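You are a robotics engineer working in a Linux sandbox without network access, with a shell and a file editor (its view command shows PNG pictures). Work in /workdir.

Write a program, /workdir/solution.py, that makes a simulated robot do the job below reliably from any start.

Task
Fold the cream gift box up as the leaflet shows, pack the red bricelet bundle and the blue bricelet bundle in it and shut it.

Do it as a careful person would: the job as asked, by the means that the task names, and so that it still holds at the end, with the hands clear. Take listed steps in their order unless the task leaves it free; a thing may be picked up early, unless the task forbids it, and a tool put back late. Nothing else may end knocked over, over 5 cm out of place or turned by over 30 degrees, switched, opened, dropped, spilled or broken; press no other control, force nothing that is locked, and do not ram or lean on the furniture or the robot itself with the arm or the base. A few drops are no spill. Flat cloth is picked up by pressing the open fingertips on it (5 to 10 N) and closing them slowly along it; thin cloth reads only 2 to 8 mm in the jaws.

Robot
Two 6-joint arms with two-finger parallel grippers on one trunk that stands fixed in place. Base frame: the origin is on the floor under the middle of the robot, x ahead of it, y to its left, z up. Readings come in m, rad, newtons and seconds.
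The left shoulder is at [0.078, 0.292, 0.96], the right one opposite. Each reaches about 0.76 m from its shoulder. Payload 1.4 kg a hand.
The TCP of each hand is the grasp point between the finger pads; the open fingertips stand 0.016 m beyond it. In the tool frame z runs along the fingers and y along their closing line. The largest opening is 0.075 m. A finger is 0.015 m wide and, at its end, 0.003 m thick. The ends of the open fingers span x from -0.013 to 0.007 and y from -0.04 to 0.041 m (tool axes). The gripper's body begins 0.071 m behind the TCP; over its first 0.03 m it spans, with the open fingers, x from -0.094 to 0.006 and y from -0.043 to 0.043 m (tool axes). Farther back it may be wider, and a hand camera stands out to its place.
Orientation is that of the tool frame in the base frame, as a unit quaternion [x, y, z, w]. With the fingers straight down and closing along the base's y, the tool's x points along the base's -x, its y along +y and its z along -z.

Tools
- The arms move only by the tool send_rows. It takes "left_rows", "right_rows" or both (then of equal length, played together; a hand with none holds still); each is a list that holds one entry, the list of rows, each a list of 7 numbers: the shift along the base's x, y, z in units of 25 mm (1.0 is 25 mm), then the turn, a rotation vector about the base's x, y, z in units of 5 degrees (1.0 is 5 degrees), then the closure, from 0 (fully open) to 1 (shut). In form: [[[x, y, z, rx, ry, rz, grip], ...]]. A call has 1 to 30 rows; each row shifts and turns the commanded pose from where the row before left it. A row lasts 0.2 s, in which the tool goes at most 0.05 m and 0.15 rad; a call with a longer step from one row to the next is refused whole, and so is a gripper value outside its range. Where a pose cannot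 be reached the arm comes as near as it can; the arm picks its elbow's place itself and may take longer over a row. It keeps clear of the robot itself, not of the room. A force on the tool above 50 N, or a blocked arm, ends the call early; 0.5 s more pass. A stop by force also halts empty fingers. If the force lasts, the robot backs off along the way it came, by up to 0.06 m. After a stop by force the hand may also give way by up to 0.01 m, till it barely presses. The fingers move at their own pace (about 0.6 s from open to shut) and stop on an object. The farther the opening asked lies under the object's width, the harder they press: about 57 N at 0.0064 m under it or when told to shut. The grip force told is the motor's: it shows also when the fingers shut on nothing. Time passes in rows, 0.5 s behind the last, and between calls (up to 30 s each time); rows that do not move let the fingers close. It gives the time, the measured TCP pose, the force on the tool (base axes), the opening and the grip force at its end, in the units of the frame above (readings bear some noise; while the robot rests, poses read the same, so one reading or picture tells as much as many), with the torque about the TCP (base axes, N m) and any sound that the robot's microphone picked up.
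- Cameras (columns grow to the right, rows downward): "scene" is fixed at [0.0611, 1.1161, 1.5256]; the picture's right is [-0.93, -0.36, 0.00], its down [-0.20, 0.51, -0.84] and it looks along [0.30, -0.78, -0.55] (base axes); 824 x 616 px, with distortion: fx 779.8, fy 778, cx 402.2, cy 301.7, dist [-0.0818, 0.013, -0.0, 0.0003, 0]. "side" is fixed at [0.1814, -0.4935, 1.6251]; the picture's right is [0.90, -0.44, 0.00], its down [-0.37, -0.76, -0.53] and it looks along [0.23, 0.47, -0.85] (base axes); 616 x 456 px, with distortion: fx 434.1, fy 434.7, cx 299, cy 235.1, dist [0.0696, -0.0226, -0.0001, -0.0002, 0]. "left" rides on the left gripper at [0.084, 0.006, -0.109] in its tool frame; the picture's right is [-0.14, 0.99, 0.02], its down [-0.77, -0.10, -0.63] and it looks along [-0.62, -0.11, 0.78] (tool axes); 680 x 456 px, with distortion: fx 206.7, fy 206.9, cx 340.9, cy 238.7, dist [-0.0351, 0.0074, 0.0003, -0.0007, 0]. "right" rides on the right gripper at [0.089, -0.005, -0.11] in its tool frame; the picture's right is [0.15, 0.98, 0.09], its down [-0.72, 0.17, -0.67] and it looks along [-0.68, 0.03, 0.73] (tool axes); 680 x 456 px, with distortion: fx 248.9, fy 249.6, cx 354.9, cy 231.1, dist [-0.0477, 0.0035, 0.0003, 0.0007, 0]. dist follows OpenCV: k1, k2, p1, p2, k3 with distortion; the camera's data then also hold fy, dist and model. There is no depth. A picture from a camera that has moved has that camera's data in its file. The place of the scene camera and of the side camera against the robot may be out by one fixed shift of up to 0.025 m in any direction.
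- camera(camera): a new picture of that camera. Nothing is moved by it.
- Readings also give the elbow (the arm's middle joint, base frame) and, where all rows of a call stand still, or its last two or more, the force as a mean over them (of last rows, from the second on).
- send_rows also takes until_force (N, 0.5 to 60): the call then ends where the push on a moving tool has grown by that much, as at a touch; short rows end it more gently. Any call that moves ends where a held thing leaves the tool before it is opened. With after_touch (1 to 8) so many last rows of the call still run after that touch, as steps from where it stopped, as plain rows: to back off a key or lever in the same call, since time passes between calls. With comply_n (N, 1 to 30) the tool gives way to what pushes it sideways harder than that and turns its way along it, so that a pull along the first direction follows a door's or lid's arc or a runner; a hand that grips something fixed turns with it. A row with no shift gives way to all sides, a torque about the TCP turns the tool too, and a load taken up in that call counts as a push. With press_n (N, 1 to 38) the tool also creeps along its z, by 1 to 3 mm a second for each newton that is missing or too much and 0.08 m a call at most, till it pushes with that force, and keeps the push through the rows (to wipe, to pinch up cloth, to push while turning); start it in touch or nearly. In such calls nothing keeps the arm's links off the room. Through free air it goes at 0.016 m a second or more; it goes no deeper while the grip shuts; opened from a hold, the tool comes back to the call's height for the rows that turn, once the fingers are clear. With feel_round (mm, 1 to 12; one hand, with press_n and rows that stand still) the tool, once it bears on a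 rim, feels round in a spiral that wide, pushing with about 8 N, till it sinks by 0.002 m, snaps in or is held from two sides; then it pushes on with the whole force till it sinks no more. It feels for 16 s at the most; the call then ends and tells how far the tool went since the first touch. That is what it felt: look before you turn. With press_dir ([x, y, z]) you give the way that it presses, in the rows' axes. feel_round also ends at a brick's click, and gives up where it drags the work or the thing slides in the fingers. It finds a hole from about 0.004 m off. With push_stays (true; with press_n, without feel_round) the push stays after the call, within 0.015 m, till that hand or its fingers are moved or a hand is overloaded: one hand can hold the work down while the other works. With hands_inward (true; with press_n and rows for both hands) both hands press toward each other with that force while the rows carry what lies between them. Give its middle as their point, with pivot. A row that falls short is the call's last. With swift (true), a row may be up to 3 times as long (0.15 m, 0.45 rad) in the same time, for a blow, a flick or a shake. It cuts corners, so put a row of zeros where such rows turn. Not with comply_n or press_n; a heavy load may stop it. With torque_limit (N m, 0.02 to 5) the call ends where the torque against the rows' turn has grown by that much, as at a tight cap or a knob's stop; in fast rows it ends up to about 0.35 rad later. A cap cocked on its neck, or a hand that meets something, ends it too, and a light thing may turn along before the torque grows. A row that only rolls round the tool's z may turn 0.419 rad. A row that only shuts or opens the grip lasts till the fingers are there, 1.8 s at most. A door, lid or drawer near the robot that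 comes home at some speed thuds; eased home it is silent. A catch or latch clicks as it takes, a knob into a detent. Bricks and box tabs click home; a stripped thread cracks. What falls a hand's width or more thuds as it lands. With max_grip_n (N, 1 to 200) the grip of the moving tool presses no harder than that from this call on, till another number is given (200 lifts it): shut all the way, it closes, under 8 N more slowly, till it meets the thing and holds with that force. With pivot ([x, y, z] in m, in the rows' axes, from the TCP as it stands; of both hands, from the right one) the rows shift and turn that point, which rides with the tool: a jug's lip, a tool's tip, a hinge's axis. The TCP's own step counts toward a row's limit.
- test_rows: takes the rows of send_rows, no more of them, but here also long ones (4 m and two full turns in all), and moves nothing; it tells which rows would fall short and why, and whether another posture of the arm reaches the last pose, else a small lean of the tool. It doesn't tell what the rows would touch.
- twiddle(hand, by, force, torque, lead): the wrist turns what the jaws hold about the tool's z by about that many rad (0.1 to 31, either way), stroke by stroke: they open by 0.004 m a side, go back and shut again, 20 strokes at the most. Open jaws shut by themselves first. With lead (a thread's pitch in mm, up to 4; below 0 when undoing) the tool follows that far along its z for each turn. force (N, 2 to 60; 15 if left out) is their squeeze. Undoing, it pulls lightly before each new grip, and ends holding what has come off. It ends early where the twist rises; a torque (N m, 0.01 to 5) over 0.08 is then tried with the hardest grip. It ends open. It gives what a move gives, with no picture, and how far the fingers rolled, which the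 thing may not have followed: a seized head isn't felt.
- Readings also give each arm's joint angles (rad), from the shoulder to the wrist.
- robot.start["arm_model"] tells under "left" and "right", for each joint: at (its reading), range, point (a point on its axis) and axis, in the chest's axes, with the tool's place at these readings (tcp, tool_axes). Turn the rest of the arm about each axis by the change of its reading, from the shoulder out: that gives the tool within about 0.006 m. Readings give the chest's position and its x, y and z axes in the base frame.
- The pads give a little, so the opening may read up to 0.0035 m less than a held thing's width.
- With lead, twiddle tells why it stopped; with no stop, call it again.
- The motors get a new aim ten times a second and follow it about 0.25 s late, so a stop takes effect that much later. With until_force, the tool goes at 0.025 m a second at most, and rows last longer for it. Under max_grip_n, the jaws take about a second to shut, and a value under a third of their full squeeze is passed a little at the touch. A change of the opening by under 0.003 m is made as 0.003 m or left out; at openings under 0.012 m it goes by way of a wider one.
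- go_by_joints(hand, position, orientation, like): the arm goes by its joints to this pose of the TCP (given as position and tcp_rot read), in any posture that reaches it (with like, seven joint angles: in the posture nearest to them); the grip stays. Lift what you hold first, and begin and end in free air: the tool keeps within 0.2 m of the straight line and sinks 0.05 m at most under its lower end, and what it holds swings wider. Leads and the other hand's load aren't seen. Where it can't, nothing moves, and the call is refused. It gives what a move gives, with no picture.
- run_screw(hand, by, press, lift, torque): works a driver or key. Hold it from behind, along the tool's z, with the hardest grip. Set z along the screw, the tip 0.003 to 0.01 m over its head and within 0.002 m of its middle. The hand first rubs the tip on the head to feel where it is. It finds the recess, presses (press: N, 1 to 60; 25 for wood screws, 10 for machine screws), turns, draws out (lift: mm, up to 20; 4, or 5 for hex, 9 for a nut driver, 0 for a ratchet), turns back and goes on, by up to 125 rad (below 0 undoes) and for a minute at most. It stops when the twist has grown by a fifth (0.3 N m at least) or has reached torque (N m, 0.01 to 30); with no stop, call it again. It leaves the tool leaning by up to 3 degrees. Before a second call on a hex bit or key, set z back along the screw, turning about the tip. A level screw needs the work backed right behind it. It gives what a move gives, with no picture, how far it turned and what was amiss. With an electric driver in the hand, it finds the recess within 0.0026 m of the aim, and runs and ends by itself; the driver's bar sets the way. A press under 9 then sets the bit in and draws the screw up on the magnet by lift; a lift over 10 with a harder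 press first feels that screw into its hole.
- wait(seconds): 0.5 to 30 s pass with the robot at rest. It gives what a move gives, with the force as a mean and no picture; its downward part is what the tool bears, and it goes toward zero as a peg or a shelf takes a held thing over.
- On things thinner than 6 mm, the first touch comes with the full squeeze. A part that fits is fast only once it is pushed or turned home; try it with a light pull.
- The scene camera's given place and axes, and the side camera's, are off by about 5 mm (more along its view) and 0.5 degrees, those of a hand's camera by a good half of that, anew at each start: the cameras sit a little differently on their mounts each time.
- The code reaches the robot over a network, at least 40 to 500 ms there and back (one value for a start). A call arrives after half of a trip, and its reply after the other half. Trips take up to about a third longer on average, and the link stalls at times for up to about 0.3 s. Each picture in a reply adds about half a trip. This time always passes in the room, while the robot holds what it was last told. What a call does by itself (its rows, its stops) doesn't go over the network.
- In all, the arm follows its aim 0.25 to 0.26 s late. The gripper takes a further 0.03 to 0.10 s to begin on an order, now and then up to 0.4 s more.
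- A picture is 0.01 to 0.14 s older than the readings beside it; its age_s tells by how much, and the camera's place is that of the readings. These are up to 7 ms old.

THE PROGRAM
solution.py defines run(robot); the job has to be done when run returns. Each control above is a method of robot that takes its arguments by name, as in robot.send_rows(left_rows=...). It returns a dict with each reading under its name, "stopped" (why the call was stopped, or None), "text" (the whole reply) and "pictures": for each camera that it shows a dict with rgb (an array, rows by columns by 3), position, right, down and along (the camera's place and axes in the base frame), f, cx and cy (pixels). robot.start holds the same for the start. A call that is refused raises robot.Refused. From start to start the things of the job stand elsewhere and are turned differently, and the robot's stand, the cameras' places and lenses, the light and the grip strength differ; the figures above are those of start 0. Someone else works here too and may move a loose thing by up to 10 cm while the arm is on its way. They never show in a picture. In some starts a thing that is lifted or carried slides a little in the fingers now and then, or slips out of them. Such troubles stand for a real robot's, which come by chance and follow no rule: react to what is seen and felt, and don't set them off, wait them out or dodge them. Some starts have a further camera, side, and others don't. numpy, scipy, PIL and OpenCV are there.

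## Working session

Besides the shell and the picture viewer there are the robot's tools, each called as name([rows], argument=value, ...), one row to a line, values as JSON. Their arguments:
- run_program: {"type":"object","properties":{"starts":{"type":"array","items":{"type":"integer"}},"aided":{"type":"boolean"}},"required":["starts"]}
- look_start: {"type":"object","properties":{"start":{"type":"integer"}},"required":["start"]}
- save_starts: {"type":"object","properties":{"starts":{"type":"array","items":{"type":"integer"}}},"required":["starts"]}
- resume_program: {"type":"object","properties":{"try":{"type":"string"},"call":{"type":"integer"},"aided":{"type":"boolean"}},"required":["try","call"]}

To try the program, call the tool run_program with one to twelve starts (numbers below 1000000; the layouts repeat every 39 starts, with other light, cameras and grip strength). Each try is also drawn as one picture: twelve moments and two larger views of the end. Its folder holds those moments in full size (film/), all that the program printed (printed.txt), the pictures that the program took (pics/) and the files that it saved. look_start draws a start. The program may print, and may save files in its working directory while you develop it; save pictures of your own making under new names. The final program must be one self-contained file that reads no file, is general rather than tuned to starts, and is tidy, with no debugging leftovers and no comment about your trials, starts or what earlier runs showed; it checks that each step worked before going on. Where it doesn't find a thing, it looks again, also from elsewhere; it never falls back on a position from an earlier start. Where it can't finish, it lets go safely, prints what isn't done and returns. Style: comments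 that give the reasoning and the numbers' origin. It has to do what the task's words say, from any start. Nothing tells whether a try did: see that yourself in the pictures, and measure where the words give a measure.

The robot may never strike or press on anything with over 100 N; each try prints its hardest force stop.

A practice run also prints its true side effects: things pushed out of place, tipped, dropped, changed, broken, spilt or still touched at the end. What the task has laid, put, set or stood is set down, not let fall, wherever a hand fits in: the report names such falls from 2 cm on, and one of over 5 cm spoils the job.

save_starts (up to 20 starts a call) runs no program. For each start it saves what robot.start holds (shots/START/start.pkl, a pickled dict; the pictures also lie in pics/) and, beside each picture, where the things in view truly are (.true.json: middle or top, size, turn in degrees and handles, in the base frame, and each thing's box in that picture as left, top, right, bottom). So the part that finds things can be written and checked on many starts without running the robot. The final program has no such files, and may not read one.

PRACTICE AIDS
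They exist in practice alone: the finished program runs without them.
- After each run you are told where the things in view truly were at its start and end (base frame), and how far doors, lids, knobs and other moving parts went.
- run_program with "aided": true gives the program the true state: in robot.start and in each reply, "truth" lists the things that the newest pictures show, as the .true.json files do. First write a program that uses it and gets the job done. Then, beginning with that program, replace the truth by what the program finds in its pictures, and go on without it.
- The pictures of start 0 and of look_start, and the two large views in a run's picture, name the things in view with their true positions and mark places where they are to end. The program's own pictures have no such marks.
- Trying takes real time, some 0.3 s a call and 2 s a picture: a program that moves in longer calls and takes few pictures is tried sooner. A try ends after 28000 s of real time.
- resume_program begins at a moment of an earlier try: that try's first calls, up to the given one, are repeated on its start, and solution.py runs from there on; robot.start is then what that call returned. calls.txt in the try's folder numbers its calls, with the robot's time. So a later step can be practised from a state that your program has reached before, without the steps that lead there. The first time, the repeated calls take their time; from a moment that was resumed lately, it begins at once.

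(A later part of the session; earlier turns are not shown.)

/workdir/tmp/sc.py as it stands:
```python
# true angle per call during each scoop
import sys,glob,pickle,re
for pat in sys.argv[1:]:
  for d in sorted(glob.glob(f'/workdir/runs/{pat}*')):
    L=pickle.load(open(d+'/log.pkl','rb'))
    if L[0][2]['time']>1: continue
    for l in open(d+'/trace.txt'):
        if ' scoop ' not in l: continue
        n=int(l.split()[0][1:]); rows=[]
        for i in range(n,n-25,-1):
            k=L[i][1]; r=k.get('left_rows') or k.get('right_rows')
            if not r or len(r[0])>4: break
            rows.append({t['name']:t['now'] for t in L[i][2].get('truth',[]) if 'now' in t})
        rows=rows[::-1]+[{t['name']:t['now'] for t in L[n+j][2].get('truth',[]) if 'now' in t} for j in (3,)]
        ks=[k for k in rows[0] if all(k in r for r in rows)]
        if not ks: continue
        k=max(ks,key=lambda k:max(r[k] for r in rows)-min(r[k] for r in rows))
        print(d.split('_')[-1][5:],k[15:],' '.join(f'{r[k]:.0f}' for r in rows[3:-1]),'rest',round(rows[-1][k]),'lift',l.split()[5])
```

run_program(starts=[3,4,7,19,24,37], aided=true)

```text
start 3: the program ran to its end; ended at 1200 s after 553 calls; force stops 0; side effects: gift box lid is still touched; picture: runs/090_start3/film.png
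truly, at the start (base frame, m): cream gift box middle [0.289, -0.045, 0.745], turned -9.0 degrees; bricelet bundle middle [0.48, 0.352, 0.755], turned -79.0 degrees; cream gift box inside top [0.289, -0.044, 0.746], turned -9.0 degrees; bricelet bundle middle [0.455, -0.346, 0.755], turned -110.0 degrees; cream gift box back wall middle [0.307, 0.069, 0.745], turned to -0.0 degrees (shut 90.0, open 0.0); cream gift box lid middle [0.325, 0.178, 0.745], turned to 0.0 degrees (shut 90.0, open 0.0); cream gift box right back ear middle [0.407, 0.052, 0.745], turned to 0.0 degrees (shut 90.0, open 0.0); cream gift box left back ear middle [0.207, 0.085, 0.745], turned to 0.0 degrees (shut 90.0, open 0.0); cream gift box right lid wing middle [0.416, 0.167, 0.745], turned to 0.0 degrees (shut 90.0, open 0.0); cream gift box left lid wing middle [0.236, 0.196, 0.745], turned to 0.0 degrees (shut 90.0, open 0.0); cream gift box right side middle [0.389, -0.062, 0.745], turned to 0.0 degrees (shut 90.0, open 0.0); cream gift box left side middle [0.189, -0.029, 0.745], turned to 0.0 degrees (shut 90.0, open 0.0); cream gift box lid flap middle [0.342, 0.283, 0.745], turned to 0.0 degrees (shut 90.0, open 0.0); cream gift box front wall middle [0.27, -0.16, 0.745], turned to -0.0 degrees (shut 90.0, open 0.0); cream gift box right front ear middle [0.37, -0.176, 0.745], turned to -0.0 degrees (shut 90.0, open 0.0); cream gift box left front ear middle [0.17, -0.144, 0.745], turned to -0.0 degrees (shut 90.0, open 0.0)
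truly, at the end (base frame, m): cream gift box middle [0.381, -0.187, 0.752], turned -3.0 degrees; bricelet bundle middle [0.452, 0.589, 0.755], turned 165.0 degrees; cream gift box inside top [0.381, -0.185, 0.754], turned -3.0 degrees; bricelet bundle middle [0.526, -0.418, 0.755], turned -120.0 degrees; cream gift box lid middle [0.391, 0.038, 0.745], turned to -0.0 degrees (shut 90.0, open 0.0); cream gift box right lid wing middle [0.483, 0.037, 0.745], turned to 0.3 degrees (shut 90.0, open 0.0); cream gift box back wall middle [0.386, -0.072, 0.745], turned to 4.8 degrees (shut 90.0, open 0.0); cream gift box lid flap middle [0.396, 0.135, 0.761], turned to 57.3 degrees (shut 90.0, open 0.0); cream gift box right back ear middle [0.435, -0.099, 0.769], turned to 88.6 degrees (shut 90.0, open 0.0); cream gift box left lid wing middle [0.301, 0.046, 0.747], turned to 8.5 degrees (shut 90.0, open 0.0); cream gift box left back ear middle [0.335, -0.096, 0.769], turned to 92.8 degrees (shut 90.0, open 0.0); cream gift box right side middle [0.457, -0.189, 0.776], turned to 90.3 degrees (shut 90.0, open 0.0); leaflet middle [0.694, 0.072, 0.876], turned -112.0 degrees; cream gift box left side middle [0.304, -0.182, 0.776], turned to 90.0 degrees (shut 90.0, open 0.0); cream gift box inner wall middle [0.377, -0.269, 0.785], turned to 98.2 degrees (shut 90.0, open 0.0); cream gift box wall top middle [0.377, -0.271, 0.808], turned to 80.9 degrees (shut 90.0, open 0.0)
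truly, parts that move: cream gift box back wall turns from 90 (shut) to 0 (open) degrees: -0 at the start, -3 to 7.1 on the way, 4.8 at the end; cream gift box lid turns from 90 (shut) to 0 (open) degrees: 0 at the start, -2 to 8.2 on the way, -0 at the end; cream gift box right back ear turns from 90 (shut) to 0 (open) degrees: 0 at the start, -78 to 156.1 on the way, 88.6 at the end; cream gift box left back ear turns from 90 (shut) to 0 (open) degrees: 0 at the start, -77.5 to 164.9 on the way, 92.8 at the end; cream gift box right lid wing turns from 90 (shut) to 0 (open) degrees: 0 at the start, 0 to 0.3 on the way, 0.3 at the end; cream gift box left lid wing turns from 90 (shut) to 0 (open) degrees: 0 at the start, 0 to 25.4 on the way, 8.5 at the end; cream gift box right side turns from 90 (shut) to 0 (open) degrees: 0 at the start, 0 to 160.8 on the way, 90.3 at the end; cream gift box left side turns from 90 (shut) to 0 (open) degrees: 0 at the start, 0 to 160.6 on the way, 90 at the end
   !! ['right ow 2 (row 2: the arm would meet the other arm; short by 0.003 m and 0.0 rad)']
the near side wall up: right hand out of reach, approached as far as the arm can: row 2 (row 2: the arm would meet the other arm; short by 0.003 m and 0.0 rad)
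the near side wall up: the finger has lost the panel's edge
   HEARD 416 click, click
the back wall up: the jaws closed to 3.5 mm
the lid's near wing in: the finger has lost the panel's edge
   !! ['right ow 9 (row 9: the arm would meet the other arm; short by 0.003 m and 0.0 rad)']
   !! ['right ow 1 (row 1: the arm would meet the other arm; short by 0.01 m and 0.035 rad)']
the lid's near wing in: the finger has lost the panel's edge
   !! ['right ow 10 (row 10: the arm would meet the other arm; short by 0.012 m and 0.035 rad)']
   !! ['right ow 1 (row 1: the arm would meet the other arm; short by 0.009 m and 0.035 rad)']
   !! ['right ow 1 (row 1: the arm would meet the other arm; short by 0.007 m and 0.017 rad)']
   !! ['right ow 1 (row 1: the arm would meet the other arm; short by 0.048 m and 0.035 rad)']
the lid's near wing in: right hand out of reach, approached as far as the arm can: row 1 (row 1: the arm would meet the other arm; short by 0.048 m and 0.035 rad)
the lid's near wing in: the finger has lost the panel's edge
   !! ['right ow 11 (row 11: the arm would meet the other arm; short by 0.012 m and 0.035 rad)']
   !! ['right ow 1 (row 1: the arm would meet the other arm; short by 0.004 m and 0.017 rad)']
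   !! ['right ow 9 (row 9: the arm would meet the other arm; short by 0.012 m and 0.0 rad)']
STOP at 10

start 4: the program ran to its end; ended at 1269 s after 638 calls; force stops 0; side effects: none; picture: runs/090_start4/film.png
truly, at the start (base frame, m): cream gift box middle [0.526, 0.209, 0.733], turned 124.0 degrees; bricelet bundle middle [0.449, 0.43, 0.744], turned -139.0 degrees; cream gift box inside top [0.525, 0.208, 0.735], turned 124.0 degrees; bricelet bundle middle [0.575, -0.292, 0.744], turned -153.0 degrees; cream gift box right side middle [0.463, 0.302, 0.733], turned to 0.0 degrees (shut 90.0, open 0.0); cream gift box right back ear middle [0.37, 0.239, 0.733], turned to 0.0 degrees (shut 90.0, open 0.0); cream gift box right front ear middle [0.557, 0.366, 0.733], turned to -0.0 degrees (shut 90.0, open 0.0); cream gift box back wall middle [0.433, 0.145, 0.733], turned to -0.0 degrees (shut 90.0, open 0.0); cream gift box right lid wing middle [0.283, 0.168, 0.733], turned to 0.0 degrees (shut 90.0, open 0.0); cream gift box front wall middle [0.619, 0.272, 0.733], turned to -0.0 degrees (shut 90.0, open 0.0); cream gift box lid middle [0.344, 0.085, 0.733], turned to -0.0 degrees (shut 90.0, open 0.0); cream gift box wall top middle [0.644, 0.289, 0.733], turned to 0.0 degrees (shut 90.0, open 0.0); cream gift box inner wall middle [0.667, 0.305, 0.733], turned to 0.0 degrees (shut 90.0, open 0.0); cream gift box left side middle [0.589, 0.116, 0.733], turned to -0.0 degrees (shut 90.0, open 0.0); cream gift box left back ear middle [0.497, 0.053, 0.733], turned to 0.0 degrees (shut 90.0, open 0.0); cream gift box lid flap middle [0.259, 0.027, 0.733], turned to -0.0 degrees (shut 90.0, open 0.0)
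truly, at the end (base frame, m): cream gift box middle [0.405, -0.01, 0.733], turned 179.0 degrees; bricelet bundle middle [0.438, -0.012, 0.747], turned 89.0 degrees; cream gift box inside top [0.405, -0.011, 0.735], turned 179.0 degrees; bricelet bundle middle [0.461, -0.556, 0.744], turned -179.0 degrees; cream gift box wall top middle [0.406, 0.074, 0.786], turned to 79.8 degrees (shut 90.0, open 0.0); cream gift box front wall middle [0.406, 0.077, 0.759], turned to 89.6 degrees (shut 90.0, open 0.0); cream gift box inner wall middle [0.406, 0.07, 0.761], turned to 99.3 degrees (shut 90.0, open 0.0); cream gift box right front ear middle [0.35, 0.074, 0.759], turned to 89.6 degrees (shut 90.0, open 0.0); cream gift box right back ear middle [0.347, -0.091, 0.759], turned to 92.2 degrees (shut 90.0, open 0.0); cream gift box left back ear middle [0.461, -0.094, 0.759], turned to 89.0 degrees (shut 90.0, open 0.0); cream gift box right side middle [0.318, -0.009, 0.759], turned to 90.2 degrees (shut 90.0, open 0.0); cream gift box left side middle [0.491, -0.011, 0.759], turned to 90.4 degrees (shut 90.0, open 0.0); cream gift box back wall middle [0.404, -0.123, 0.733], turned to 0.6 degrees (shut 90.0, open 0.0); cream gift box right lid wing middle [0.324, -0.233, 0.754], turned to 98.9 degrees (shut 90.0, open 0.0); cream gift box lid middle [0.403, -0.23, 0.734], turned to -0.7 degrees (shut 90.0, open 0.0); cream gift box left lid wing middle [0.481, -0.234, 0.754], turned to 99.3 degrees (shut 90.0, open 0.0)
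truly, parts that move: cream gift box right side turns from 90 (shut) to 0 (open) degrees: 0 at the start, 0 to 160.2 on the way, 90.2 at the end; cream gift box right back ear turns from 90 (shut) to 0 (open) degrees: 0 at the start, -75.9 to 164.5 on the way, 92.2 at the end; cream gift box right front ear turns from 90 (shut) to 0 (open) degrees: -0 at the start, -75.9 to 165.6 on the way, 89.6 at the end; cream gift box back wall turns from 90 (shut) to 0 (open) degrees: -0 at the start, -1 to 83.5 on the way, 0.6 at the end; cream gift box right lid wing turns from 90 (shut) to 0 (open) degrees: 0 at the start, 0 to 172 on the way, 98.9 at the end; cream gift box front wall turns from 90 (shut) to 0 (open) degrees: -0 at the start, -0 to 90.6 on the way, 89.6 at the end; cream gift box lid turns from 90 (shut) to 0 (open) degrees: -0 at the start, -1.5 to 8.3 on the way, -0.7 at the end; cream gift box wall top turns from 90 (shut) to 0 (open) degrees: 0 at the start, 0 to 98.7 on the way, 79.8 at the end
the near side wall up: the finger has lost the panel's edge
the far side wall up: the finger has lost the panel's edge
   HEARD 386 click, click
the lid's near wing in: the finger has lost the panel's edge
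   !! ['right ow 9 (row 9: the arm would meet the other arm; short by 0.004 m and 0.0 rad)']
the red bundle packed: right hand out of reach, approached as far as the arm can: row 9 (row 9: the arm would meet the other arm; short by 0.004 m and 0.0 rad)
   !! ['right ow 3 (row 3: the arm would meet the other arm; short by 0.004 m and 0.035 rad)']
the red bundle packed: right hand out of reach, approached as far as the arm can: row 3 (row 3: the arm would meet the other arm; short by 0.004 m and 0.035 rad)
   !! ['right ow 5 (row 5: the arm would meet the other arm; short by 0.007 m and 0.07 rad)']
the red bundle packed: right hand out of reach, approached as far as the arm can: row 5 (row 5: the arm would meet the other arm; short by 0.007 m and 0.07 rad)
   !! ['right ow 3 (row 3: the arm would meet the other arm; short by 0.009 m and 0.105 rad)']
the red bundle packed: right hand out of reach, approached as far as the arm can: row 3 (row 3: the arm would meet the other arm; short by 0.009 m and 0.105 rad)
STOP at 12

start 7: the program ran to its end; ended at 1331 s after 633 calls; force stops 0; side effects: none; picture: runs/090_start7/film.png
truly, at the start (base frame, m): cream gift box middle [0.36, 0.032, 0.745], turned 37.0 degrees; bricelet bundle middle [0.241, 0.45, 0.756], turned -22.0 degrees; cream gift box inside top [0.359, 0.034, 0.747], turned 37.0 degrees; bricelet bundle middle [0.361, -0.273, 0.756], turned 41.0 degrees; cream gift box left front ear middle [0.347, -0.125, 0.745], turned to -0.0 degrees (shut 90.0, open 0.0); cream gift box left side middle [0.276, -0.032, 0.745], turned to 0.0 degrees (shut 90.0, open 0.0); cream gift box right back ear middle [0.374, 0.188, 0.745], turned to 0.0 degrees (shut 90.0, open 0.0); cream gift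 box front wall middle [0.431, -0.06, 0.745], turned to -0.0 degrees (shut 90.0, open 0.0); cream gift box right lid wing middle [0.297, 0.273, 0.745], turned to 0.0 degrees (shut 90.0, open 0.0); cream gift box wall top middle [0.448, -0.082, 0.745], turned to -0.0 degrees (shut 90.0, open 0.0); cream gift box back wall middle [0.29, 0.124, 0.745], turned to -0.0 degrees (shut 90.0, open 0.0); cream gift box inner wall middle [0.465, -0.104, 0.745], turned to 0.0 degrees (shut 90.0, open 0.0); cream gift box lid middle [0.223, 0.212, 0.745], turned to -0.0 degrees (shut 90.0, open 0.0); cream gift box left back ear middle [0.206, 0.059, 0.745], turned to 0.0 degrees (shut 90.0, open 0.0); cream gift box right side middle [0.445, 0.097, 0.745], turned to -0.0 degrees (shut 90.0, open 0.0); cream gift box right front ear middle [0.515, 0.004, 0.745], turned to -0.0 degrees (shut 90.0, open 0.0)
truly, at the end (base frame, m): cream gift box middle [0.395, -0.023, 0.745], turned 1.0 degrees; bricelet bundle middle [0.361, -0.019, 0.759], turned -88.0 degrees; cream gift box inside top [0.395, -0.022, 0.747], turned 1.0 degrees; bricelet bundle middle [0.448, -0.465, 0.756], turned 30.0 degrees; cream gift box wall top middle [0.397, -0.111, 0.796], turned to 79.6 degrees (shut 90.0, open 0.0); cream gift box left side middle [0.314, -0.025, 0.77], turned to 90.0 degrees (shut 90.0, open 0.0); cream gift box left front ear middle [0.346, -0.112, 0.77], turned to 89.6 degrees (shut 90.0, open 0.0); cream gift box inner wall middle [0.397, -0.107, 0.772], turned to 99.4 degrees (shut 90.0, open 0.0); cream gift box front wall middle [0.397, -0.114, 0.77], turned to 89.5 degrees (shut 90.0, open 0.0); cream gift box right lid wing middle [0.462, 0.208, 0.765], turned to 99.8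 degrees (shut 90.0, open 0.0); cream gift box lid middle [0.389, 0.203, 0.745], turned to -0.4 degrees (shut 90.0, open 0.0); cream gift box left back ear middle [0.34, 0.061, 0.77], turned to 92.5 degrees (shut 90.0, open 0.0); cream gift box left lid wing middle [0.303, 0.204, 0.762], turned to 59.2 degrees (shut 90.0, open 0.0); cream gift box right front ear middle [0.449, -0.11, 0.77], turned to 89.6 degrees (shut 90.0, open 0.0); cream gift box right side middle [0.476, -0.021, 0.77], turned to 89.9 degrees (shut 90.0, open 0.0); cream gift box lid flap middle [0.387, 0.3, 0.762], turned to 54.1 degrees (shut 90.0, open 0.0)
truly, parts that move: cream gift box left front ear turns from 90 (shut) to 0 (open) degrees: -0 at the start, -78.4 to 164.7 on the way, 89.6 at the end; cream gift box left side turns from 90 (shut) to 0 (open) degrees: 0 at the start, 0 to 160.8 on the way, 90 at the end; cream gift box right back ear turns from 90 (shut) to 0 (open) degrees: 0 at the start, -77 to 159.9 on the way, 90.2 at the end; cream gift box front wall turns from 90 (shut) to 0 (open) degrees: -0 at the start, -0 to 90.6 on the way, 89.5 at the end; cream gift box right lid wing turns from 90 (shut) to 0 (open) degrees: 0 at the start, 0 to 172 on the way, 99.8 at the end; cream gift box wall top turns from 90 (shut) to 0 (open) degrees: -0 at the start, -0.1 to 98.4 on the way, 79.6 at the end; cream gift box back wall turns from 90 (shut) to 0 (open) degrees: -0 at the start, -3.2 to 7.3 on the way, 0.3 at the end; cream gift box inner wall turns from 90 (shut) to 0 (open) degrees: 0 at the start, 0 to 113.7 on the way, 99.4 at the end
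the near side wall up: the finger has lost the panel's edge
the inner wall's tabs home: not yet as it should be
   HEARD 328 click, click
the lid's near wing in: the finger has lost the panel's edge
the lid's near wing in: the finger has lost the panel's edge
the lid's near wing in: the finger has lost the panel's edge
the lid's far wing in: the finger has lost the panel's edge
the lid's far wing in: not yet as it should be
   !! ['right ow 7 (row 7: the arm would meet the other arm; short by 0.023 m and 0.052 rad)']
the red bundle packed: right hand out of reach, approached as far as the arm can: row 7 (row 7: the arm would meet the other arm; short by 0.023 m and 0.052 rad)
   !! ['right ow 8 (row 8: the arm would meet the other arm; short by 0.011 m and 0.105 rad)']
the red bundle packed: right hand out of reach, approached as far as the arm can: row 8 (row 8: the arm would meet the other arm; short by 0.011 m and 0.105 rad)
   !! ['right ow 8 (row 8: the arm would meet the other arm; short by 0.008 m and 0.087 rad)']
the red bundle packed: right hand out of reach, approached as far as the arm can: row 8 (row 8: the arm would meet the other arm; short by 0.008 m and 0.087 rad)
   !! ['right ow 8 (row 8: the arm would meet the other arm; short by 0.01 m and 0.105 rad)']
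the red bundle packed: right hand out of reach, approached as far as the arm can: row 8 (row 8: the arm would meet the other arm; short by 0.01 m and 0.105 rad)
STOP at 12

start 19: the program ran to its end; ended at 935 s after 444 calls; force stops 0; side effects: none; picture: runs/090_start19/film.png
truly, at the start (base frame, m): cream gift box middle [0.347, -0.043, 0.74], turned -139.0 degrees; bricelet bundle middle [0.333, 0.234, 0.751], turned 18.0 degrees; cream gift box inside top [0.348, -0.044, 0.741], turned -139.0 degrees; bricelet bundle middle [0.354, -0.353, 0.751], turned 126.0 degrees; cream gift box wall top middle [0.254, 0.063, 0.74], turned to -0.0 degrees (shut 90.0, open 0.0); cream gift box front wall middle [0.272, 0.042, 0.74], turned to -0.0 degrees (shut 90.0, open 0.0); cream gift box inner wall middle [0.236, 0.083, 0.74], turned to 0.0 degrees (shut 90.0, open 0.0); cream gift box right back ear middle [0.34, -0.199, 0.74], turned to 0.0 degrees (shut 90.0, open 0.0); cream gift box left front ear middle [0.352, 0.115, 0.74], turned to -0.0 degrees (shut 90.0, open 0.0); cream gift box right front ear middle [0.19, -0.028, 0.74], turned to -0.0 degrees (shut 90.0, open 0.0); cream gift box right lid wing middle [0.421, -0.276, 0.74], turned to 0.0 degrees (shut 90.0, open 0.0); cream gift box right side middle [0.266, -0.115, 0.74], turned to 0.0 degrees (shut 90.0, open 0.0); cream gift box back wall middle [0.422, -0.128, 0.74], turned to -0.0 degrees (shut 90.0, open 0.0); cream gift box left side middle [0.429, 0.028, 0.74], turned to 0.0 degrees (shut 90.0, open 0.0); cream gift box lid middle [0.493, -0.209, 0.74], turned to 0.0 degrees (shut 90.0, open 0.0); cream gift box lid flap middle [0.561, -0.287, 0.74], turned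 to 0.0 degrees (shut 90.0, open 0.0)
truly, at the end (base frame, m): cream gift box middle [0.361, 0.188, 0.74], turned -176.0 degrees; bricelet bundle middle [0.281, 0.436, 0.751], turned 15.0 degrees; cream gift box inside top [0.361, 0.186, 0.741], turned -176.0 degrees; bricelet bundle middle [0.349, -0.428, 0.751], turned 150.0 degrees; cream gift box lid middle [0.375, -0.032, 0.753], turned to -1.1 degrees (shut 90.0, open 0.0); cream gift box back wall middle [0.368, 0.075, 0.743], turned to 6.4 degrees (shut 90.0, open 0.0); cream gift box left lid wing middle [0.474, -0.029, 0.753], turned to 0.1 degrees (shut 90.0, open 0.0); cream gift box left back ear middle [0.423, 0.107, 0.764], turned to 91.1 degrees (shut 90.0, open 0.0); cream gift box lid flap middle [0.382, -0.125, 0.778], turned to 56.3 degrees (shut 90.0, open 0.0); cream gift box right back ear middle [0.31, 0.1, 0.764], turned to 93.2 degrees (shut 90.0, open 0.0); cream gift box right lid wing middle [0.278, -0.042, 0.755], turned to 5.5 degrees (shut 90.0, open 0.0); cream gift box left side middle [0.444, 0.193, 0.765], turned to 90.9 degrees (shut 90.0, open 0.0); cream gift box right side middle [0.278, 0.182, 0.765], turned to 90.3 degrees (shut 90.0, open 0.0); cream gift box inner wall middle [0.356, 0.269, 0.766], turned to 98.7 degrees (shut 90.0, open 0.0); cream gift box wall top middle [0.355, 0.273, 0.789], turned to 80.3 degrees (shut 90.0, open 0.0); cream gift box front wall middle [0.355, 0.276, 0.765], turned to 89.5 degrees (shut 90.0, open 0.0)
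truly, parts that move: cream gift box wall top turns from 90 (shut) to 0 (open) degrees: -0 at the start, -0 to 98.5 on the way, 80.3 at the end; cream gift box front wall turns from 90 (shut) to 0 (open) degrees: -0 at the start, -0 to 90.7 on the way, 89.5 at the end; cream gift box inner wall turns from 90 (shut) to 0 (open) degrees: 0 at the start, 0 to 110.3 on the way, 98.7 at the end; cream gift box right back ear turns from 90 (shut) to 0 (open) degrees: 0 at the start, -78.3 to 165.1 on the way, 93.2 at the end; cream gift box left front ear turns from 90 (shut) to 0 (open) degrees: -0 at the start, -78.1 to 162.2 on the way, 89.6 at the end; cream gift box right front ear turns from 90 (shut) to 0 (open) degrees: -0 at the start, -78.5 to 164.8 on the way, 89.6 at the end; cream gift box right lid wing turns from 90 (shut) to 0 (open) degrees: 0 at the start, 0 to 22.9 on the way, 5.5 at the end; cream gift box right side turns from 90 (shut) to 0 (open) degrees: 0 at the start, 0 to 160.8 on the way, 90.3 at the end
the far side wall up: the finger has lost the panel's edge
   HEARD 337 click, click
the lid's near wing in: the finger has lost the panel's edge
the lid's near wing in: the finger has lost the panel's edge
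the lid's near wing in: the finger has lost the panel's edge
   !! ['left hw 9 (row 9: the arm would meet the other arm; short by 0.011 m and 0.035 rad)']
   !! ['left hw 1 (row 1: the arm would meet the other arm; short by 0.011 m and 0.035 rad)']
   !! ['left hw 1 (row 1: the arm would meet the other arm; short by 0.01 m and 0.035 rad)']
   !! ['left hw 1 (row 1: the arm would meet the other arm; short by 0.047 m and 0.052 rad)']
the lid's near wing in: left hand out of reach, approached as far as the arm can: row 1 (row 1: the arm would meet the other arm; short by 0.047 m and 0.052 rad)
STOP at 10

start 24: the program ran to its end; ended at 1034 s after 498 calls; force stops 0; side effects: none; picture: runs/090_start24/film.png
truly, at the start (base frame, m): cream gift box middle [0.555, 0.071, 0.738], turned 41.0 degrees; bricelet bundle middle [0.562, -0.37, 0.749], turned -112.0 degrees; cream gift box inside top [0.553, 0.073, 0.74], turned 41.0 degrees; bricelet bundle middle [0.497, 0.44, 0.749], turned -125.0 degrees; cream gift box left lid wing middle [0.34, 0.186, 0.738], turned to 0.0 degrees (shut 90.0, open 0.0); cream gift box lid middle [0.408, 0.24, 0.738], turned to 0.0 degrees (shut 90.0, open 0.0); cream gift box lid flap middle [0.339, 0.319, 0.738], turned to 0.0 degrees (shut 90.0, open 0.0); cream gift box left back ear middle [0.407, 0.094, 0.738], turned to 0.0 degrees (shut 90.0, open 0.0); cream gift box back wall middle [0.479, 0.158, 0.738], turned to -0.0 degrees (shut 90.0, open 0.0); cream gift box right lid wing middle [0.471, 0.3, 0.738], turned to 0.0 degrees (shut 90.0, open 0.0); cream gift box right back ear middle [0.553, 0.221, 0.738], turned to 0.0 degrees (shut 90.0, open 0.0); cream gift box left side middle [0.482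, 0.008, 0.738], turned to 0.0 degrees (shut 90.0, open 0.0); cream gift box right side middle [0.628, 0.135, 0.738], turned to 0.0 degrees (shut 90.0, open 0.0); cream gift box left front ear middle [0.557, -0.079, 0.738], turned to -0.0 degrees (shut 90.0, open 0.0); cream gift box front wall middle [0.63, -0.015, 0.738], turned to -0.0 degrees (shut 90.0, open 0.0)
truly, at the end (base frame, m): cream gift box middle [0.44, -0.309, 0.738], turned -6.0 degrees; bricelet bundle middle [0.462, -0.555, 0.749], turned 31.0 degrees; cream gift box inside top [0.441, -0.307, 0.74], turned -6.0 degrees; bricelet bundle middle [0.445, 0.582, 0.749], turned -164.0 degrees; cream gift box right lid wing middle [0.551, -0.092, 0.739], turned to 0.3 degrees (shut 90.0, open 0.0); cream gift box lid middle [0.464, -0.086, 0.739], turned to -0.8 degrees (shut 90.0, open 0.0); cream gift box lid flap middle [0.474, 0.01, 0.753], turned to 56.4 degrees (shut 90.0, open 0.0); cream gift box right back ear middle [0.498, -0.225, 0.761], turned to 87.9 degrees (shut 90.0, open 0.0); cream gift box back wall middle [0.452, -0.195, 0.739], turned to 0.7 degrees (shut 90.0, open 0.0); cream gift box left back ear middle [0.401, -0.217, 0.761], turned to 92.8 degrees (shut 90.0, open 0.0); cream gift box left lid wing middle [0.378, -0.074, 0.739], turned to 0.0 degrees (shut 90.0, open 0.0); cream gift box right side middle [0.514, -0.317, 0.761], turned to 90.3 degrees (shut 90.0, open 0.0); cream gift box left side middle [0.367, -0.301, 0.761], turned to 90.4 degrees (shut 90.0, open 0.0); cream gift box wall top middle [0.431, -0.398, 0.784], turned to 81.1 degrees (shut 90.0, open 0.0); cream gift box inner wall middle [0.431, -0.394, 0.762], turned to 97.9 degrees (shut 90.0, open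 0.0); cream gift box right front ear middle [0.478, -0.402, 0.761], turned to 89.6 degrees (shut 90.0, open 0.0)
truly, parts that move: cream gift box left lid wing turns from 90 (shut) to 0 (open) degrees: 0 at the start, 0 to 8.3 on the way, 0 at the end; cream gift box lid turns from 90 (shut) to 0 (open) degrees: 0 at the start, -1.4 to 7.5 on the way, -0.8 at the end; cream gift box lid flap turns from 90 (shut) to 0 (open) degrees: 0 at the start, -47.9 to 101 on the way, 56.4 at the end; cream gift box left back ear turns from 90 (shut) to 0 (open) degrees: 0 at the start, -78.4 to 165.3 on the way, 92.8 at the end; cream gift box back wall turns from 90 (shut) to 0 (open) degrees: -0 at the start, -1.9 to 84.5 on the way, 0.7 at the end; cream gift box right lid wing turns from 90 (shut) to 0 (open) degrees: 0 at the start, 0 to 0.3 on the way, 0.3 at the end; cream gift box right back ear turns from 90 (shut) to 0 (open) degrees: 0 at the start, -77.9 to 155.3 on the way, 87.9 at the end; cream gift box left side turns from 90 (shut) to 0 (open) degrees: 0 at the start, 0 to 160.6 on the way, 90.4 at the end
   HEARD 357 click, click
the lid's near wing in: the finger has lost the panel's edge
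the lid's near wing in: the finger has lost the panel's edge
the lid's near wing in: the finger has lost the panel's edge
the lid's near wing in: the finger has lost the panel's edge
STOP at 10

start 37: the program ran to its end; ended at 1233 s after 536 calls; force stops 0; side effects: none; picture: runs/090_start37/film.png
truly, at the start (base frame, m): cream gift box middle [0.501, -0.181, 0.735], turned -23.0 degrees; bricelet bundle middle [0.681, 0.257, 0.746], turned -63.0 degrees; cream gift box inside top [0.502, -0.18, 0.736], turned -23.0 degrees; bricelet bundle middle [0.357, -0.474, 0.746], turned 97.0 degrees; cream gift box inner wall middle [0.437, -0.331, 0.735], turned to -0.0 degrees (shut 90.0, open 0.0); cream gift box wall top middle [0.447, -0.307, 0.735], turned to -0.0 degrees (shut 90.0, open 0.0); cream gift box left front ear middle [0.357, -0.243, 0.735], turned to -0.0 degrees (shut 90.0, open 0.0); cream gift box front wall middle [0.458, -0.283, 0.735], turned to -0.0 degrees (shut 90.0, open 0.0); cream gift box left back ear middle [0.445, -0.039, 0.735], turned to 0.0 degrees (shut 90.0, open 0.0); cream gift box right front ear middle [0.555, -0.328, 0.735], turned to -0.0 degrees (shut 90.0, open 0.0); cream gift box left side middle [0.402, -0.139, 0.735], turned to 0.0 degrees (shut 90.0, open 0.0); cream gift box left lid wing middle [0.497, 0.057, 0.735], turned to 0.0 degrees (shut 90.0, open 0.0); cream gift box right side middle [0.6, -0.224, 0.735], turned to 0.0 degrees (shut 90.0, open 0.0); cream gift box back wall middle [0.544, -0.08, 0.735], turned to -0.0 degrees (shut 90.0, open 0.0); cream gift box lid middle [0.585, 0.016, 0.735], turned to 0.0 degrees (shut 90.0, open 0.0); cream gift box right back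 ear middle [0.643, -0.123, 0.735], turned to 0.0 degrees (shut 90.0, open 0.0)
truly, at the end (base frame, m): cream gift box middle [0.449, -0.321, 0.735], turned 2.0 degrees; bricelet bundle middle [0.681, 0.257, 0.746], turned -63.0 degrees; cream gift box inside top [0.449, -0.319, 0.736], turned 2.0 degrees; bricelet bundle middle [0.326, -0.548, 0.746], turned 104.0 degrees; cream gift box lid flap middle [0.441, -0.015, 0.752], turned to 58.3 degrees (shut 90.0, open 0.0); cream gift box lid middle [0.443, -0.106, 0.736], turned to -1.0 degrees (shut 90.0, open 0.0); cream gift box back wall middle [0.446, -0.211, 0.735], turned to 1.1 degrees (shut 90.0, open 0.0); cream gift box left back ear middle [0.389, -0.241, 0.758], turned to 93.5 degrees (shut 90.0, open 0.0); cream gift box right back ear middle [0.505, -0.237, 0.758], turned to 91.5 degrees (shut 90.0, open 0.0); cream gift box left lid wing middle [0.346, -0.106, 0.736], turned to 0.1 degrees (shut 90.0, open 0.0); cream gift box right lid wing middle [0.541, -0.101, 0.736], turned to 0.1 degrees (shut 90.0, open 0.0); cream gift box left side middle [0.365, -0.323, 0.758], turned to 90.4 degrees (shut 90.0, open 0.0); cream gift box right side middle [0.533, -0.319, 0.758], turned to 90.4 degrees (shut 90.0, open 0.0); cream gift box wall top middle [0.451, -0.404, 0.782], turned to 79.9 degrees (shut 90.0, open 0.0); cream gift box inner wall middle [0.451, -0.401, 0.76], turned to 99.1 degrees (shut 90.0, open 0.0); cream gift box front wall middle [0.451, -0.408, 0.758], turned to 89.5 degrees (shut 90.0, open 0.0)
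truly, parts that move: cream gift box inner wall turns from 90 (shut) to 0 (open) degrees: -0 at the start, -0 to 111 on the way, 99.1 at the end; cream gift box wall top turns from 90 (shut) to 0 (open) degrees: -0 at the start, -0 to 98.6 on the way, 79.9 at the end; cream gift box left front ear turns from 90 (shut) to 0 (open) degrees: -0 at the start, -77.9 to 165 on the way, 89.6 at the end; cream gift box front wall turns from 90 (shut) to 0 (open) degrees: -0 at the start, -0 to 90.7 on the way, 89.5 at the end; cream gift box left back ear turns from 90 (shut) to 0 (open) degrees: 0 at the start, -77.6 to 164.7 on the way, 93.5 at the end; cream gift box right front ear turns from 90 (shut) to 0 (open) degrees: -0 at the start, -77.6 to 162.2 on the way, 89.6 at the end; cream gift box left side turns from 90 (shut) to 0 (open) degrees: 0 at the start, 0 to 160.5 on the way, 90.4 at the end; cream gift box left lid wing turns from 90 (shut) to 0 (open) degrees: 0 at the start, 0 to 0.1 on the way, 0.1 at the end
the near side wall up: the finger has lost the panel's edge
the near side wall up: the finger has lost the panel's edge
the far side wall up: the finger has lost the panel's edge
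   HEARD 382 click, click
the lid's flap in: not yet as it should be
the lid's flap in: the finger has lost the panel's edge
the lid's flap in: the finger has lost the panel's edge
the lid's flap in: the finger has lost the panel's edge
STOP at 9
```

```bash
cd /workdir; python3 tmp/sum.py 090 | sed "s/the finger has lost the panel's edge/LOST/g; s/the arm would meet the other arm/ARM/g; s/; short by [0-9.]* m and 0[.0-9]*//g" | cut -c1-1100; python3 tmp/sc.py 090 | sed 's/ lift.*//'
```

```text
090_start19 166,176,49 167,177 1,0,-1 1,-1,-1 [0#72] close-57,16 close-15,5 close0,0 grip48.3 . close0,1 grip48.6 . . . s48 nW96/93 nFE-45/-43 nBE-45/-43 [1#171] . s152 !!LOST fW14 fFE-5 fBE0 fW92/93 fFE-40/-42 fBE-45/-42 [2#232] . [3#247] . [4#262] . [5#277] . [6#292] front48/50 rim60/53 [7#320] fixresume slip14 click slip22 fixstep fixstep . [8#349] back9/9 lid-3 flap22/18 [9#367] flap60/56 [10#385] s139 !!LOST nG0 s136 !!LOST nG0 s140 !!LOST !!left (row 9: ARM; short by 0.011 m a !!left (row 1: ARM; short by 0.011 m a !!left (row 1: ARM; short by 0.01 m an !!left (row 1: ARM; short by 0.047 m a nG0 q0.00 !!>> t(row 1: ARM; short by 0.047 m a fixstep fixstep !!>> STOP at 10 
090_start24 148,184,46 148,184 4,-1,1 2,0,1 [0#72] close0,-2 grip0 close-3,2 grip48.7 . . s70 nW94/93 nFE-40/-42 nBE-50/-42 [1#155] close5,-1 grip48.5 . . . s45 fW90/93 fFE-45/-42 fBE-40/-42 [2#240] . [3#255] . [4#270] . . [5#296] . [6#311] front54/52 rim48/47 [7#334] fixresume slip14 slip22 slip28 click slip33 fixstep fixstep . [8#369] back6/8 lid0 flap22/20 [9#387] flap58/57 [10#405] . fixstep . s138 !!LOST fixstep nG0 s141 !!LOST nG0 s140 !!LOST nG0 fixresume s137 !!LOST fixstep fixstep !!>> STOP at 10 
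090_start3 153,182,49 154,183 3,1,-1 1,-4,1 [0#72] close1,2 grip0 close3,5 grip48.6 . . . . !!right(row 2: ARM; short by 0.003 m a !!>> t(row 2: ARM; short by 0.003 m a fixstep fixstep nW2 nFE5 nBE0 s132 !!LOST nW2 nFE0 nBE0 s47 nW94/93 nFE-40/-42 nBE-40/-42 [1#218] close1,-1 grip48.6 fixstep . fixstep . . s48 fW94/93 fFE-35/-41 fBE-45/-41 [2#298] . . . [3#332] . [4#346] . [5#360] . [6#374] front50/49 rim48/48 [7#397] slip14 click slip22 . [8#425] !!the jaws closed to 3.5 mm back3 lid-3/0 flap8/10 back6/7 lid0 flap16/18 [9#456] flap58/58 [10#473] fixresume s138 !!LOST !!right(row 9: ARM; short by 0.003 m a !!right(row 1: ARM; short by 0.01 m an fixstep fixstep nG0 s137 !!LOST !!right(row 10: ARM; short by 0.012 m !!right(row 1: ARM; short by 0.009 m a !!right(row 1: ARM; short by 0.007 m a !!right(row 1: ARM; short by 0.048 m a nG0 q0.00 !!>> t(row 1: ARM; short by 0.048 m a fixstep fixstep nG0 s138 !!LOST !!right(row 11: ARM; short by 0.012 m !!right(row 1: ARM; short by 0.004 m a !!right(row 9: ARM; short by 0.012 m a !!>> STOP at 10 
090_start37 167,173,47 169,173 13,0,-4 2,1,0 [0#72] . s134 !!LOST nW0 nFE0 nBE-5 . s132 !!LOST nW4 nFE0 nBE0 . s48 nW94/93 nFE-40/-42 nBE-45/-42 [1#200] . fixresume s163 !!LOST fixstep fixstep fW12 fFE0 fBE0 . fW94/93 fFE-35/-42 fBE-45/-42 [2#278] . [3#293] . [4#308] . [5#323] . [6#338] front48/47 rim51/50 [7#366] slip14 click slip22 . [8#392] back12/9 lid-6 flap20/14 [9#410] close2,0 grip48.5 . fixstep . fixstep . fixstep flap0 !!NY fixstep flap0 s83 !!LOST fixstep fixstep fixstep flap0 s84 !!LOST flap0/58 . s82 !!LOST fixstep !!>> STOP at 9 
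090_start4 173,173,53 173,173 0,-2,0 3,-1,1 [0#72] close-2,-3 grip48.6 . . . s124 !!LOST nW0 nFE0 nBE0 s51 nW92/92 nFE-40/-40 nBE-45/-40 [1#180] close0,-1 grip48.5 . . . s157 !!LOST fW10 fFE0 fBE0 fW92/92 fFE-40/-41 fBE-35/-41 [2#271] . [3#286] . [4#301] . . [5#327] . [6#342] front50/51 rim57/52 [7#370] slip14 click slip22 . [8#396] back6/10 lid3 flap16/16 [9#414] flap54/59 [10#432] . fixresume s139 !!LOST fixstep fixstep fixstep nG34 fixstep d0,5,-0 fixstep nG100 d1,5,0 [11#514] fixstep . . s46 fG110/99 [12#576] close-1,-1 grip48.6 !!right(row 9: ARM; short by 0.004 m a !!>> t(row 9: ARM; short by 0.004 m a fixstep fixstep . !!right(row 3: ARM; short by 0.004 m a !!>> t(row 3: ARM; short by 0.004 m a fixstep fixstep fixstep . !!right(row 5: ARM; short by 0.007 m a !!>> t(row 5: ARM; short by 0.007 m a fixstep fixstep . !!right(row 3: ARM; short by 0.009 m a !!>> t(row 3: ARM; short by 0.009 m a fixstep fixstep !!>> STOP at 12 
090_start7 161,182,50 161,181 0,1,1 3,-2,1 [0#72] close0,2 grip48.5 . . s127 !!LOST nW12 nFE-5 nBE0 nW96/93 nFE-40/-42 nBE-45/-43 [1#146] . s47 fW92/93 fFE-40/-41 fBE-45/-41 [2#198] . [3#212] . [4#226] . [5#240] . [6#254] front52/50 rim51/51 [7#278] fixresume slip14 slip22 slip28 slip33 fixstep fixstep . !!NY . fixresume slip14 click slip22 fixstep fixstep . [8#339] back6/7 lid0 flap18/17 [9#356] flap54/54 [10#373] s137 !!LOST nG0 s135 !!LOST fixstep nG0 s135 !!LOST nG4 s46 nG108/100 [11#466] . fixresume s167 fixresume !!LOST fixstep fixstep fG0 s51 fixresume fixstep fixstep fG96 !!NY fG98 . fG92/100 [12#576] close0,0 grip49.9 !!right(row 7: ARM; short by 0.023 m a !!>> t(row 7: ARM; short by 0.023 m a fixstep fixstep . !!right(row 8: ARM; short by 0.011 m a !!>> t(row 8: ARM; short by 0.011 m a fixstep fixstep . !!right(row 8: ARM; short by 0.008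 m a !!>> t(row 8: ARM; short by 0.008 m a fixstep fixstep . !!right(row 8: ARM; short by 0.01 m an !!>> t(row 8: ARM; short by 0.01 m an fixstep fixstep !!>> STOP at 12 
19 right side 10 13 15 17 22 26 30 36 44 rest 19
19 left side 5 6 10 12 16 18 26 32 39 15 rest 15
19 lid  rest -1
19 right lid wing  rest 0
19 right lid wing 11 13 14 15 17 21 23 6 rest 6
24 left side 5 7 9 10 14 14 15 18 26 25 25 24 23 23 23 24 60 rest 36
24 right side 4 4 4 6 7 10 14 16 19 24 29 35 40 rest 17
24 lid  rest 0
24 lid  rest 0
24 lid  rest 0
24 right lid wing  rest 0
3 left side 8 10 12 15 17 3 rest 3
3 left side 9 10 11 14 15 18 22 25 36 43 rest 19
3 right side 6 9 10 10 12 14 18 23 31 38 43 rest 19
3 lid  rest 0
3 left lid wing 8 11 12 0 rest 0
3 left lid wing 8 10 11 12 12 15 17 20 23 25 8 rest 8
37 left side 1 3 6 8 10 12 14 0 rest 0
37 left side 2 4 5 7 11 11 12 14 17 18 24 7 rest 7
37 left side 13 15 18 23 25 28 33 39 46 rest 21
37 left side  rest 93
37 lid flap  rest 58
37 lid flap  rest 58
37 lid flap  rest 58
4 right side 3 6 7 10 12 15 15 21 4 rest 4
4 right side 12 12 15 18 19 21 23 28 34 47 rest 22
4 left side 4 5 7 10 14 18 21 25 29 37 13 rest 13
4 lid flap  rest 59
4 left lid wing 12 13 15 17 23 28 33 38 45 rest 20
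7 left side 8 10 12 15 19 23 25 32 11 rest 11
7 right side 4 5 6 6 11 14 16 18 24 27 35 44 rest 18
7 lid  rest -1
7 lid  rest -1
7 left lid wing 8 10 12 17 19 20 23 23 32 11 rest 11
7 left lid wing 30 32 35 38 44 47 rest 22
7 left lid wing  rest 59
7 right lid wing 9 14 16 16 19 21 25 28 46 rest 79
```

```bash
cd /workdir && grep -A12 "== 10" runs/090_start7/trace.txt | cut -c1-110 | grep -v ">>"; python3 tmp/lv2.py 090_start7 374 381 | cut -c1-140; echo;  python3 tmp/lv2.py 089_start7 325 331 | cut -c1-140; echo; python3 tmp/lv2.py 090_start19 387 392 | cut -c1-140;  grep scoop runs/090_start24/trace.txt | tail -4 | cut -c1-100; sed -n '/^class Pattern/,/^class Box:/p' src/c_box.py | head -70
```

```text
== 10 the lid's near wing in #373
#379 scoop 1.13 137 0 -1.5 |  | d3,3,0 t7 | 25,220,-12 -42,228,31
#388 look q0.42 399,-173,3 nG~0 |  | d2,2,0
#394 scoop 1.09 135 0 -1.5 |  | d2,3,0 t6 | 28,221,-12 -44,230,31
#397 fix step 8.62 |  | d1,1,0 | 32,213,121 -15,235,126
#404 look q0.42 397,-175,3 nG~0 |  | d3,2,0
#422 scoop 2.34 135 40.6 4.56 | nG=11 | d3,2,0 t6 | 27,225,-12 -7,228,67
#431 look q0.41 396,-176,4 nG~4 |  | d2,1,1
#445 scoop 0.806 46.9 43.7 0.1 | nG=47 | d2,2,1 t6 | 26,226,-12 -99,257,23
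#458 pressed 169 0.693 | nG=172 | d3,2,1 t6 | 31,223,-10 -49,258,4
#374 t830 box 0,0,0 |r -2,-93,138 w0 F4,0,1 |l -133,254,16 -72,254,22 w61 F0,-1,3 | lfe=90 ls=90 rbe=90 fw=90 wt=80 bw=7 iw=100 lbe=93 rs=90
#375 t833 box 0,0,0 |r 35,223,15 w0 F-2,-1,2 |l -133,254,16 -72,254,22 w61 F-1,0,3 |  
#376 t837 box 0,1,0 t7 |r 27,217,-10 w0 F-1,-1,29 |l -133,253,16 -72,253,22 w61 F0,1,3 |  
#377 t839 box 0,1,0 t7 |r 28,216,-9 w0 F0,0,28 |l -132,253,-1 -72,252,5 w61 F-1,1,8 |  
#378 t843 box 0,1,0 t7 |r 23,217,-12 w0 F4,-1,27 |l -58,233,17 0,236,35 w61 F-1,0,-2 |  
#379 t844 box 0,1,0 t7 |r 22,217,-12 w0 F6,-1,27 |l -44,226,31 13,229,52 w61 F0,1,-4 |  
#380 t846 box 0,1,0 t7 |r 28,217,-8 w0 F2,1,29 |l -51,227,41 10,228,47 w61 F3,-2,-2 |  
#381 t849 box 0,0,1 t6 |r 35,220,1 w0 F0,1,2 |l -45,229,41 16,228,48 w61 F1,-2,-1 |  

#325 t722 box 0,0,0 |r 36,229,16 w0 F0,0,2 |l -133,256,14 -72,255,20 w61 F0,0,3 | lfe=90 ls=90 rbe=91 fw=90 wt=80 bw=7 iw=99 lbe=93 rs=90 rf
#326 t726 box 0,1,0 t6 |r 32,223,-8 w0 F3,0,26 |l -133,255,14 -72,254,20 w61 F0,-1,2 |  
#327 t728 box 0,1,0 t6 |r 32,223,-8 w0 F2,1,26 |l -133,256,-2 -72,254,4 w61 F-1,1,9 |  
#328 t732 box 0,1,0 t7 |r 27,223,-12 w0 F2,-2,26 |l -116,255,-1 -54,254,5 w62 F-10,3,3 |  
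#329 t733 box 0,1,0 t7 |r 27,224,-11 w0 F9,0,26 |l -115,255,1 -53,254,7 w62 F-11,2,-5 |  
#330 t734 box 0,1,0 t6 |r 26,224,-12 w0 F8,-1,26 |l -114,255,3 -52,254,9 w62 F-9,0,-5 | llw=4 
#331 t735 box 0,1,0 t6 |r 25,224,-13 w0 F5,-4,26 |l -114,255,4 -52,254,10 w62 F-10,0,-5 |  

#387 t826 box 0,0,0 t1 |l 40,215,14 w0 F1,0,2 |r -71,243,21 -131,244,14 w61 F-1,-1,2 | wt=80 fw=90 iw=99 rbe=93 lfe=90 rfe=90 rs=90 bw=8 ls=
#388 t830 box 0,1,0 t8 |l 35,208,-10 w0 F-4,-3,28 |r -71,242,21 -131,243,14 w61 F0,-1,3 |  
#389 t833 box 0,1,0 t8 |l 35,208,-11 w0 F-3,-2,28 |r -72,243,4 -133,244,-2 w61 F-2,0,6 |  
#390 t836 box 0,1,0 t8 |l 31,209,-11 w0 F7,0,26 |r 4,224,38 -54,223,19 w61 F-1,1,2 |  
#391 t838 box 0,1,0 t8 |l 30,209,-11 w0 F8,-1,26 |r 16,219,53 -41,217,31 w61 F0,-2,-2 |  
#392 t840 box 0,1,0 t8 |l 35,209,-8 w0 F-1,-1,27 |r 10,217,47 -51,218,40 w61 F5,-2,0 |  
#434 scoop 1.56 138 0 -1.5 |  | d1,4,-0 | 23,221,-8 -27,236,37
#451 scoop 1.28 141 0 -1.5 |  | d1,4,1 | 20,222,-7 -33,239,28
#467 scoop 1.31 140 0 -1.5 |  | d1,4,0 | 22,221,-8 -32,236,30
#493 scoop 4.63 137 18.4 4.9 |  | d-9,1,1 t1 | 5,222,-11 56,226,117
class Pattern:
    """The die cut of the blank for a width, depth and height.

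    Box frame: the origin is under the middle of the floor, y points to the lid, x along the
    front wall. The allowances, in mm, are read off rectified pictures of the flat blank.
    """

    def __init__(self, width, depth, height):
        self.size = np.array([width, depth, height])
        w, d, h = self.size * [500, 500, 1000]
        ear = d - 3.2
        front_ear, back_ear = -ear - 0.72 * w, ear + h + 6
        rim, inner = -d - h, -d - h - RIM * 1000
        end = inner - h + 2
        lid, flap, wing = d + h, 3 * d + h - 10, w - 4.4
        wing_edge = wing + h - 8.5
        wall_cut = [(w + h, -ear), (w + h, ear)]
        front_ear_cut = [(w + 4, front_ear), (w + h - 13, front_ear),
                         (w + h - 2, front_ear + 20), (w + h - 2, -ear)]
        back_ear_cut = [(w + h - 2, ear), (w + h - 2, back_ear - 20),
                        (w + h - 13, back_ear), (w + 4, back_ear)]
        inner_cut = [(w - 4.5, end), (w - 2, inner)]
        wing_cut = [(wing, lid), ((wing + wing_edge) / 2, lid + 17), (wing_edge, lid + h),
                    (wing_edge, flap - 21), (wing, flap - 7)]
        flap_cut = [(wing - 3, flap), (wing - 16, flap + h - 9)]
        tab_cut = [(0.34 * w, end), (0.35 * w, end - 3), (0.75 * w, end - 3), (0.76 * w, end)]

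        def metres(points):
            return np.c_[np.array(points) / 1000, np.full(len(points), CARD / 2)]

        def whole(half):
            return metres(half + [(-x, y) for x, y in half[::-1]])

        def across(parent, y, half):
            return Panel(parent, metres([(0, y)])[0], LEFT * np.sign(y), whole(half))

        self.outline = whole(tab_cut + inner_cut + [(w - 2, rim), (w + 4, rim)] + front_ear_cut
                             + wall_cut + back_ear_cut + wing_cut + [(wing, flap)] + flap_cut)
        self.panels = {
            "floor": Panel(None, NONE, LEFT, whole([(w, -d), (w, d)])),
            "front": across("floor", -d, [(w - 2, rim), (w - 2, -d)]),
            "rim": across("front", rim, [(w - 2, inner), (w - 2, rim)]),
            "inner": across("rim", inner, inner_cut),
            "back": across("floor", d, [(w - 2, d), (w - 2, lid)]),
            "lid": across("back", lid, [(wing, lid), (wing, flap)]),
            "flap": across("lid", flap, flap_cut)}
        for side in (NEAR, FAR):
            flip = np.array([side, 1, 1])
            for name, parent, hinge, out, corners in (
                    ("wall", "floor", (w, 0), AHEAD, [(w, -ear)] + wall_cut + [(w, ear)]),
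                    ("front ear", ("wall", side), (w, -ear), -LEFT, [(w + 4, -ear)] + front_ear_cut),
                    ("back ear", ("wall", side), (w, ear), LEFT, back_ear_cut + [(w + 4, ear)]),
                    ("wing", "lid", (wing, lid), AHEAD, wing_cut)):
                self.panels[name, side] = Panel(
                    parent, metres([hinge])[0] * flip, out * flip, (metres(corners) * flip)[::side])


def edge_stations(corners, step=0.006):
    """Weights that give evenly spread points on a polygon's longer sides, and their directions."""
    points, directions = [], []
    ends = np.eye(len(corners))
    for first, second in zip(ends, np.roll(ends, -1, axis=0)):
        length = norm((second - first) @ corners)
        count = int(length / step) - 1
        for part in np.arange(1, count + 1) / (count + 1) if count > 0 else ():
            points.append(first + (second - first) * part)
            directions.append((second - first) / length)
    return np.array(points), np.array(directions)
```

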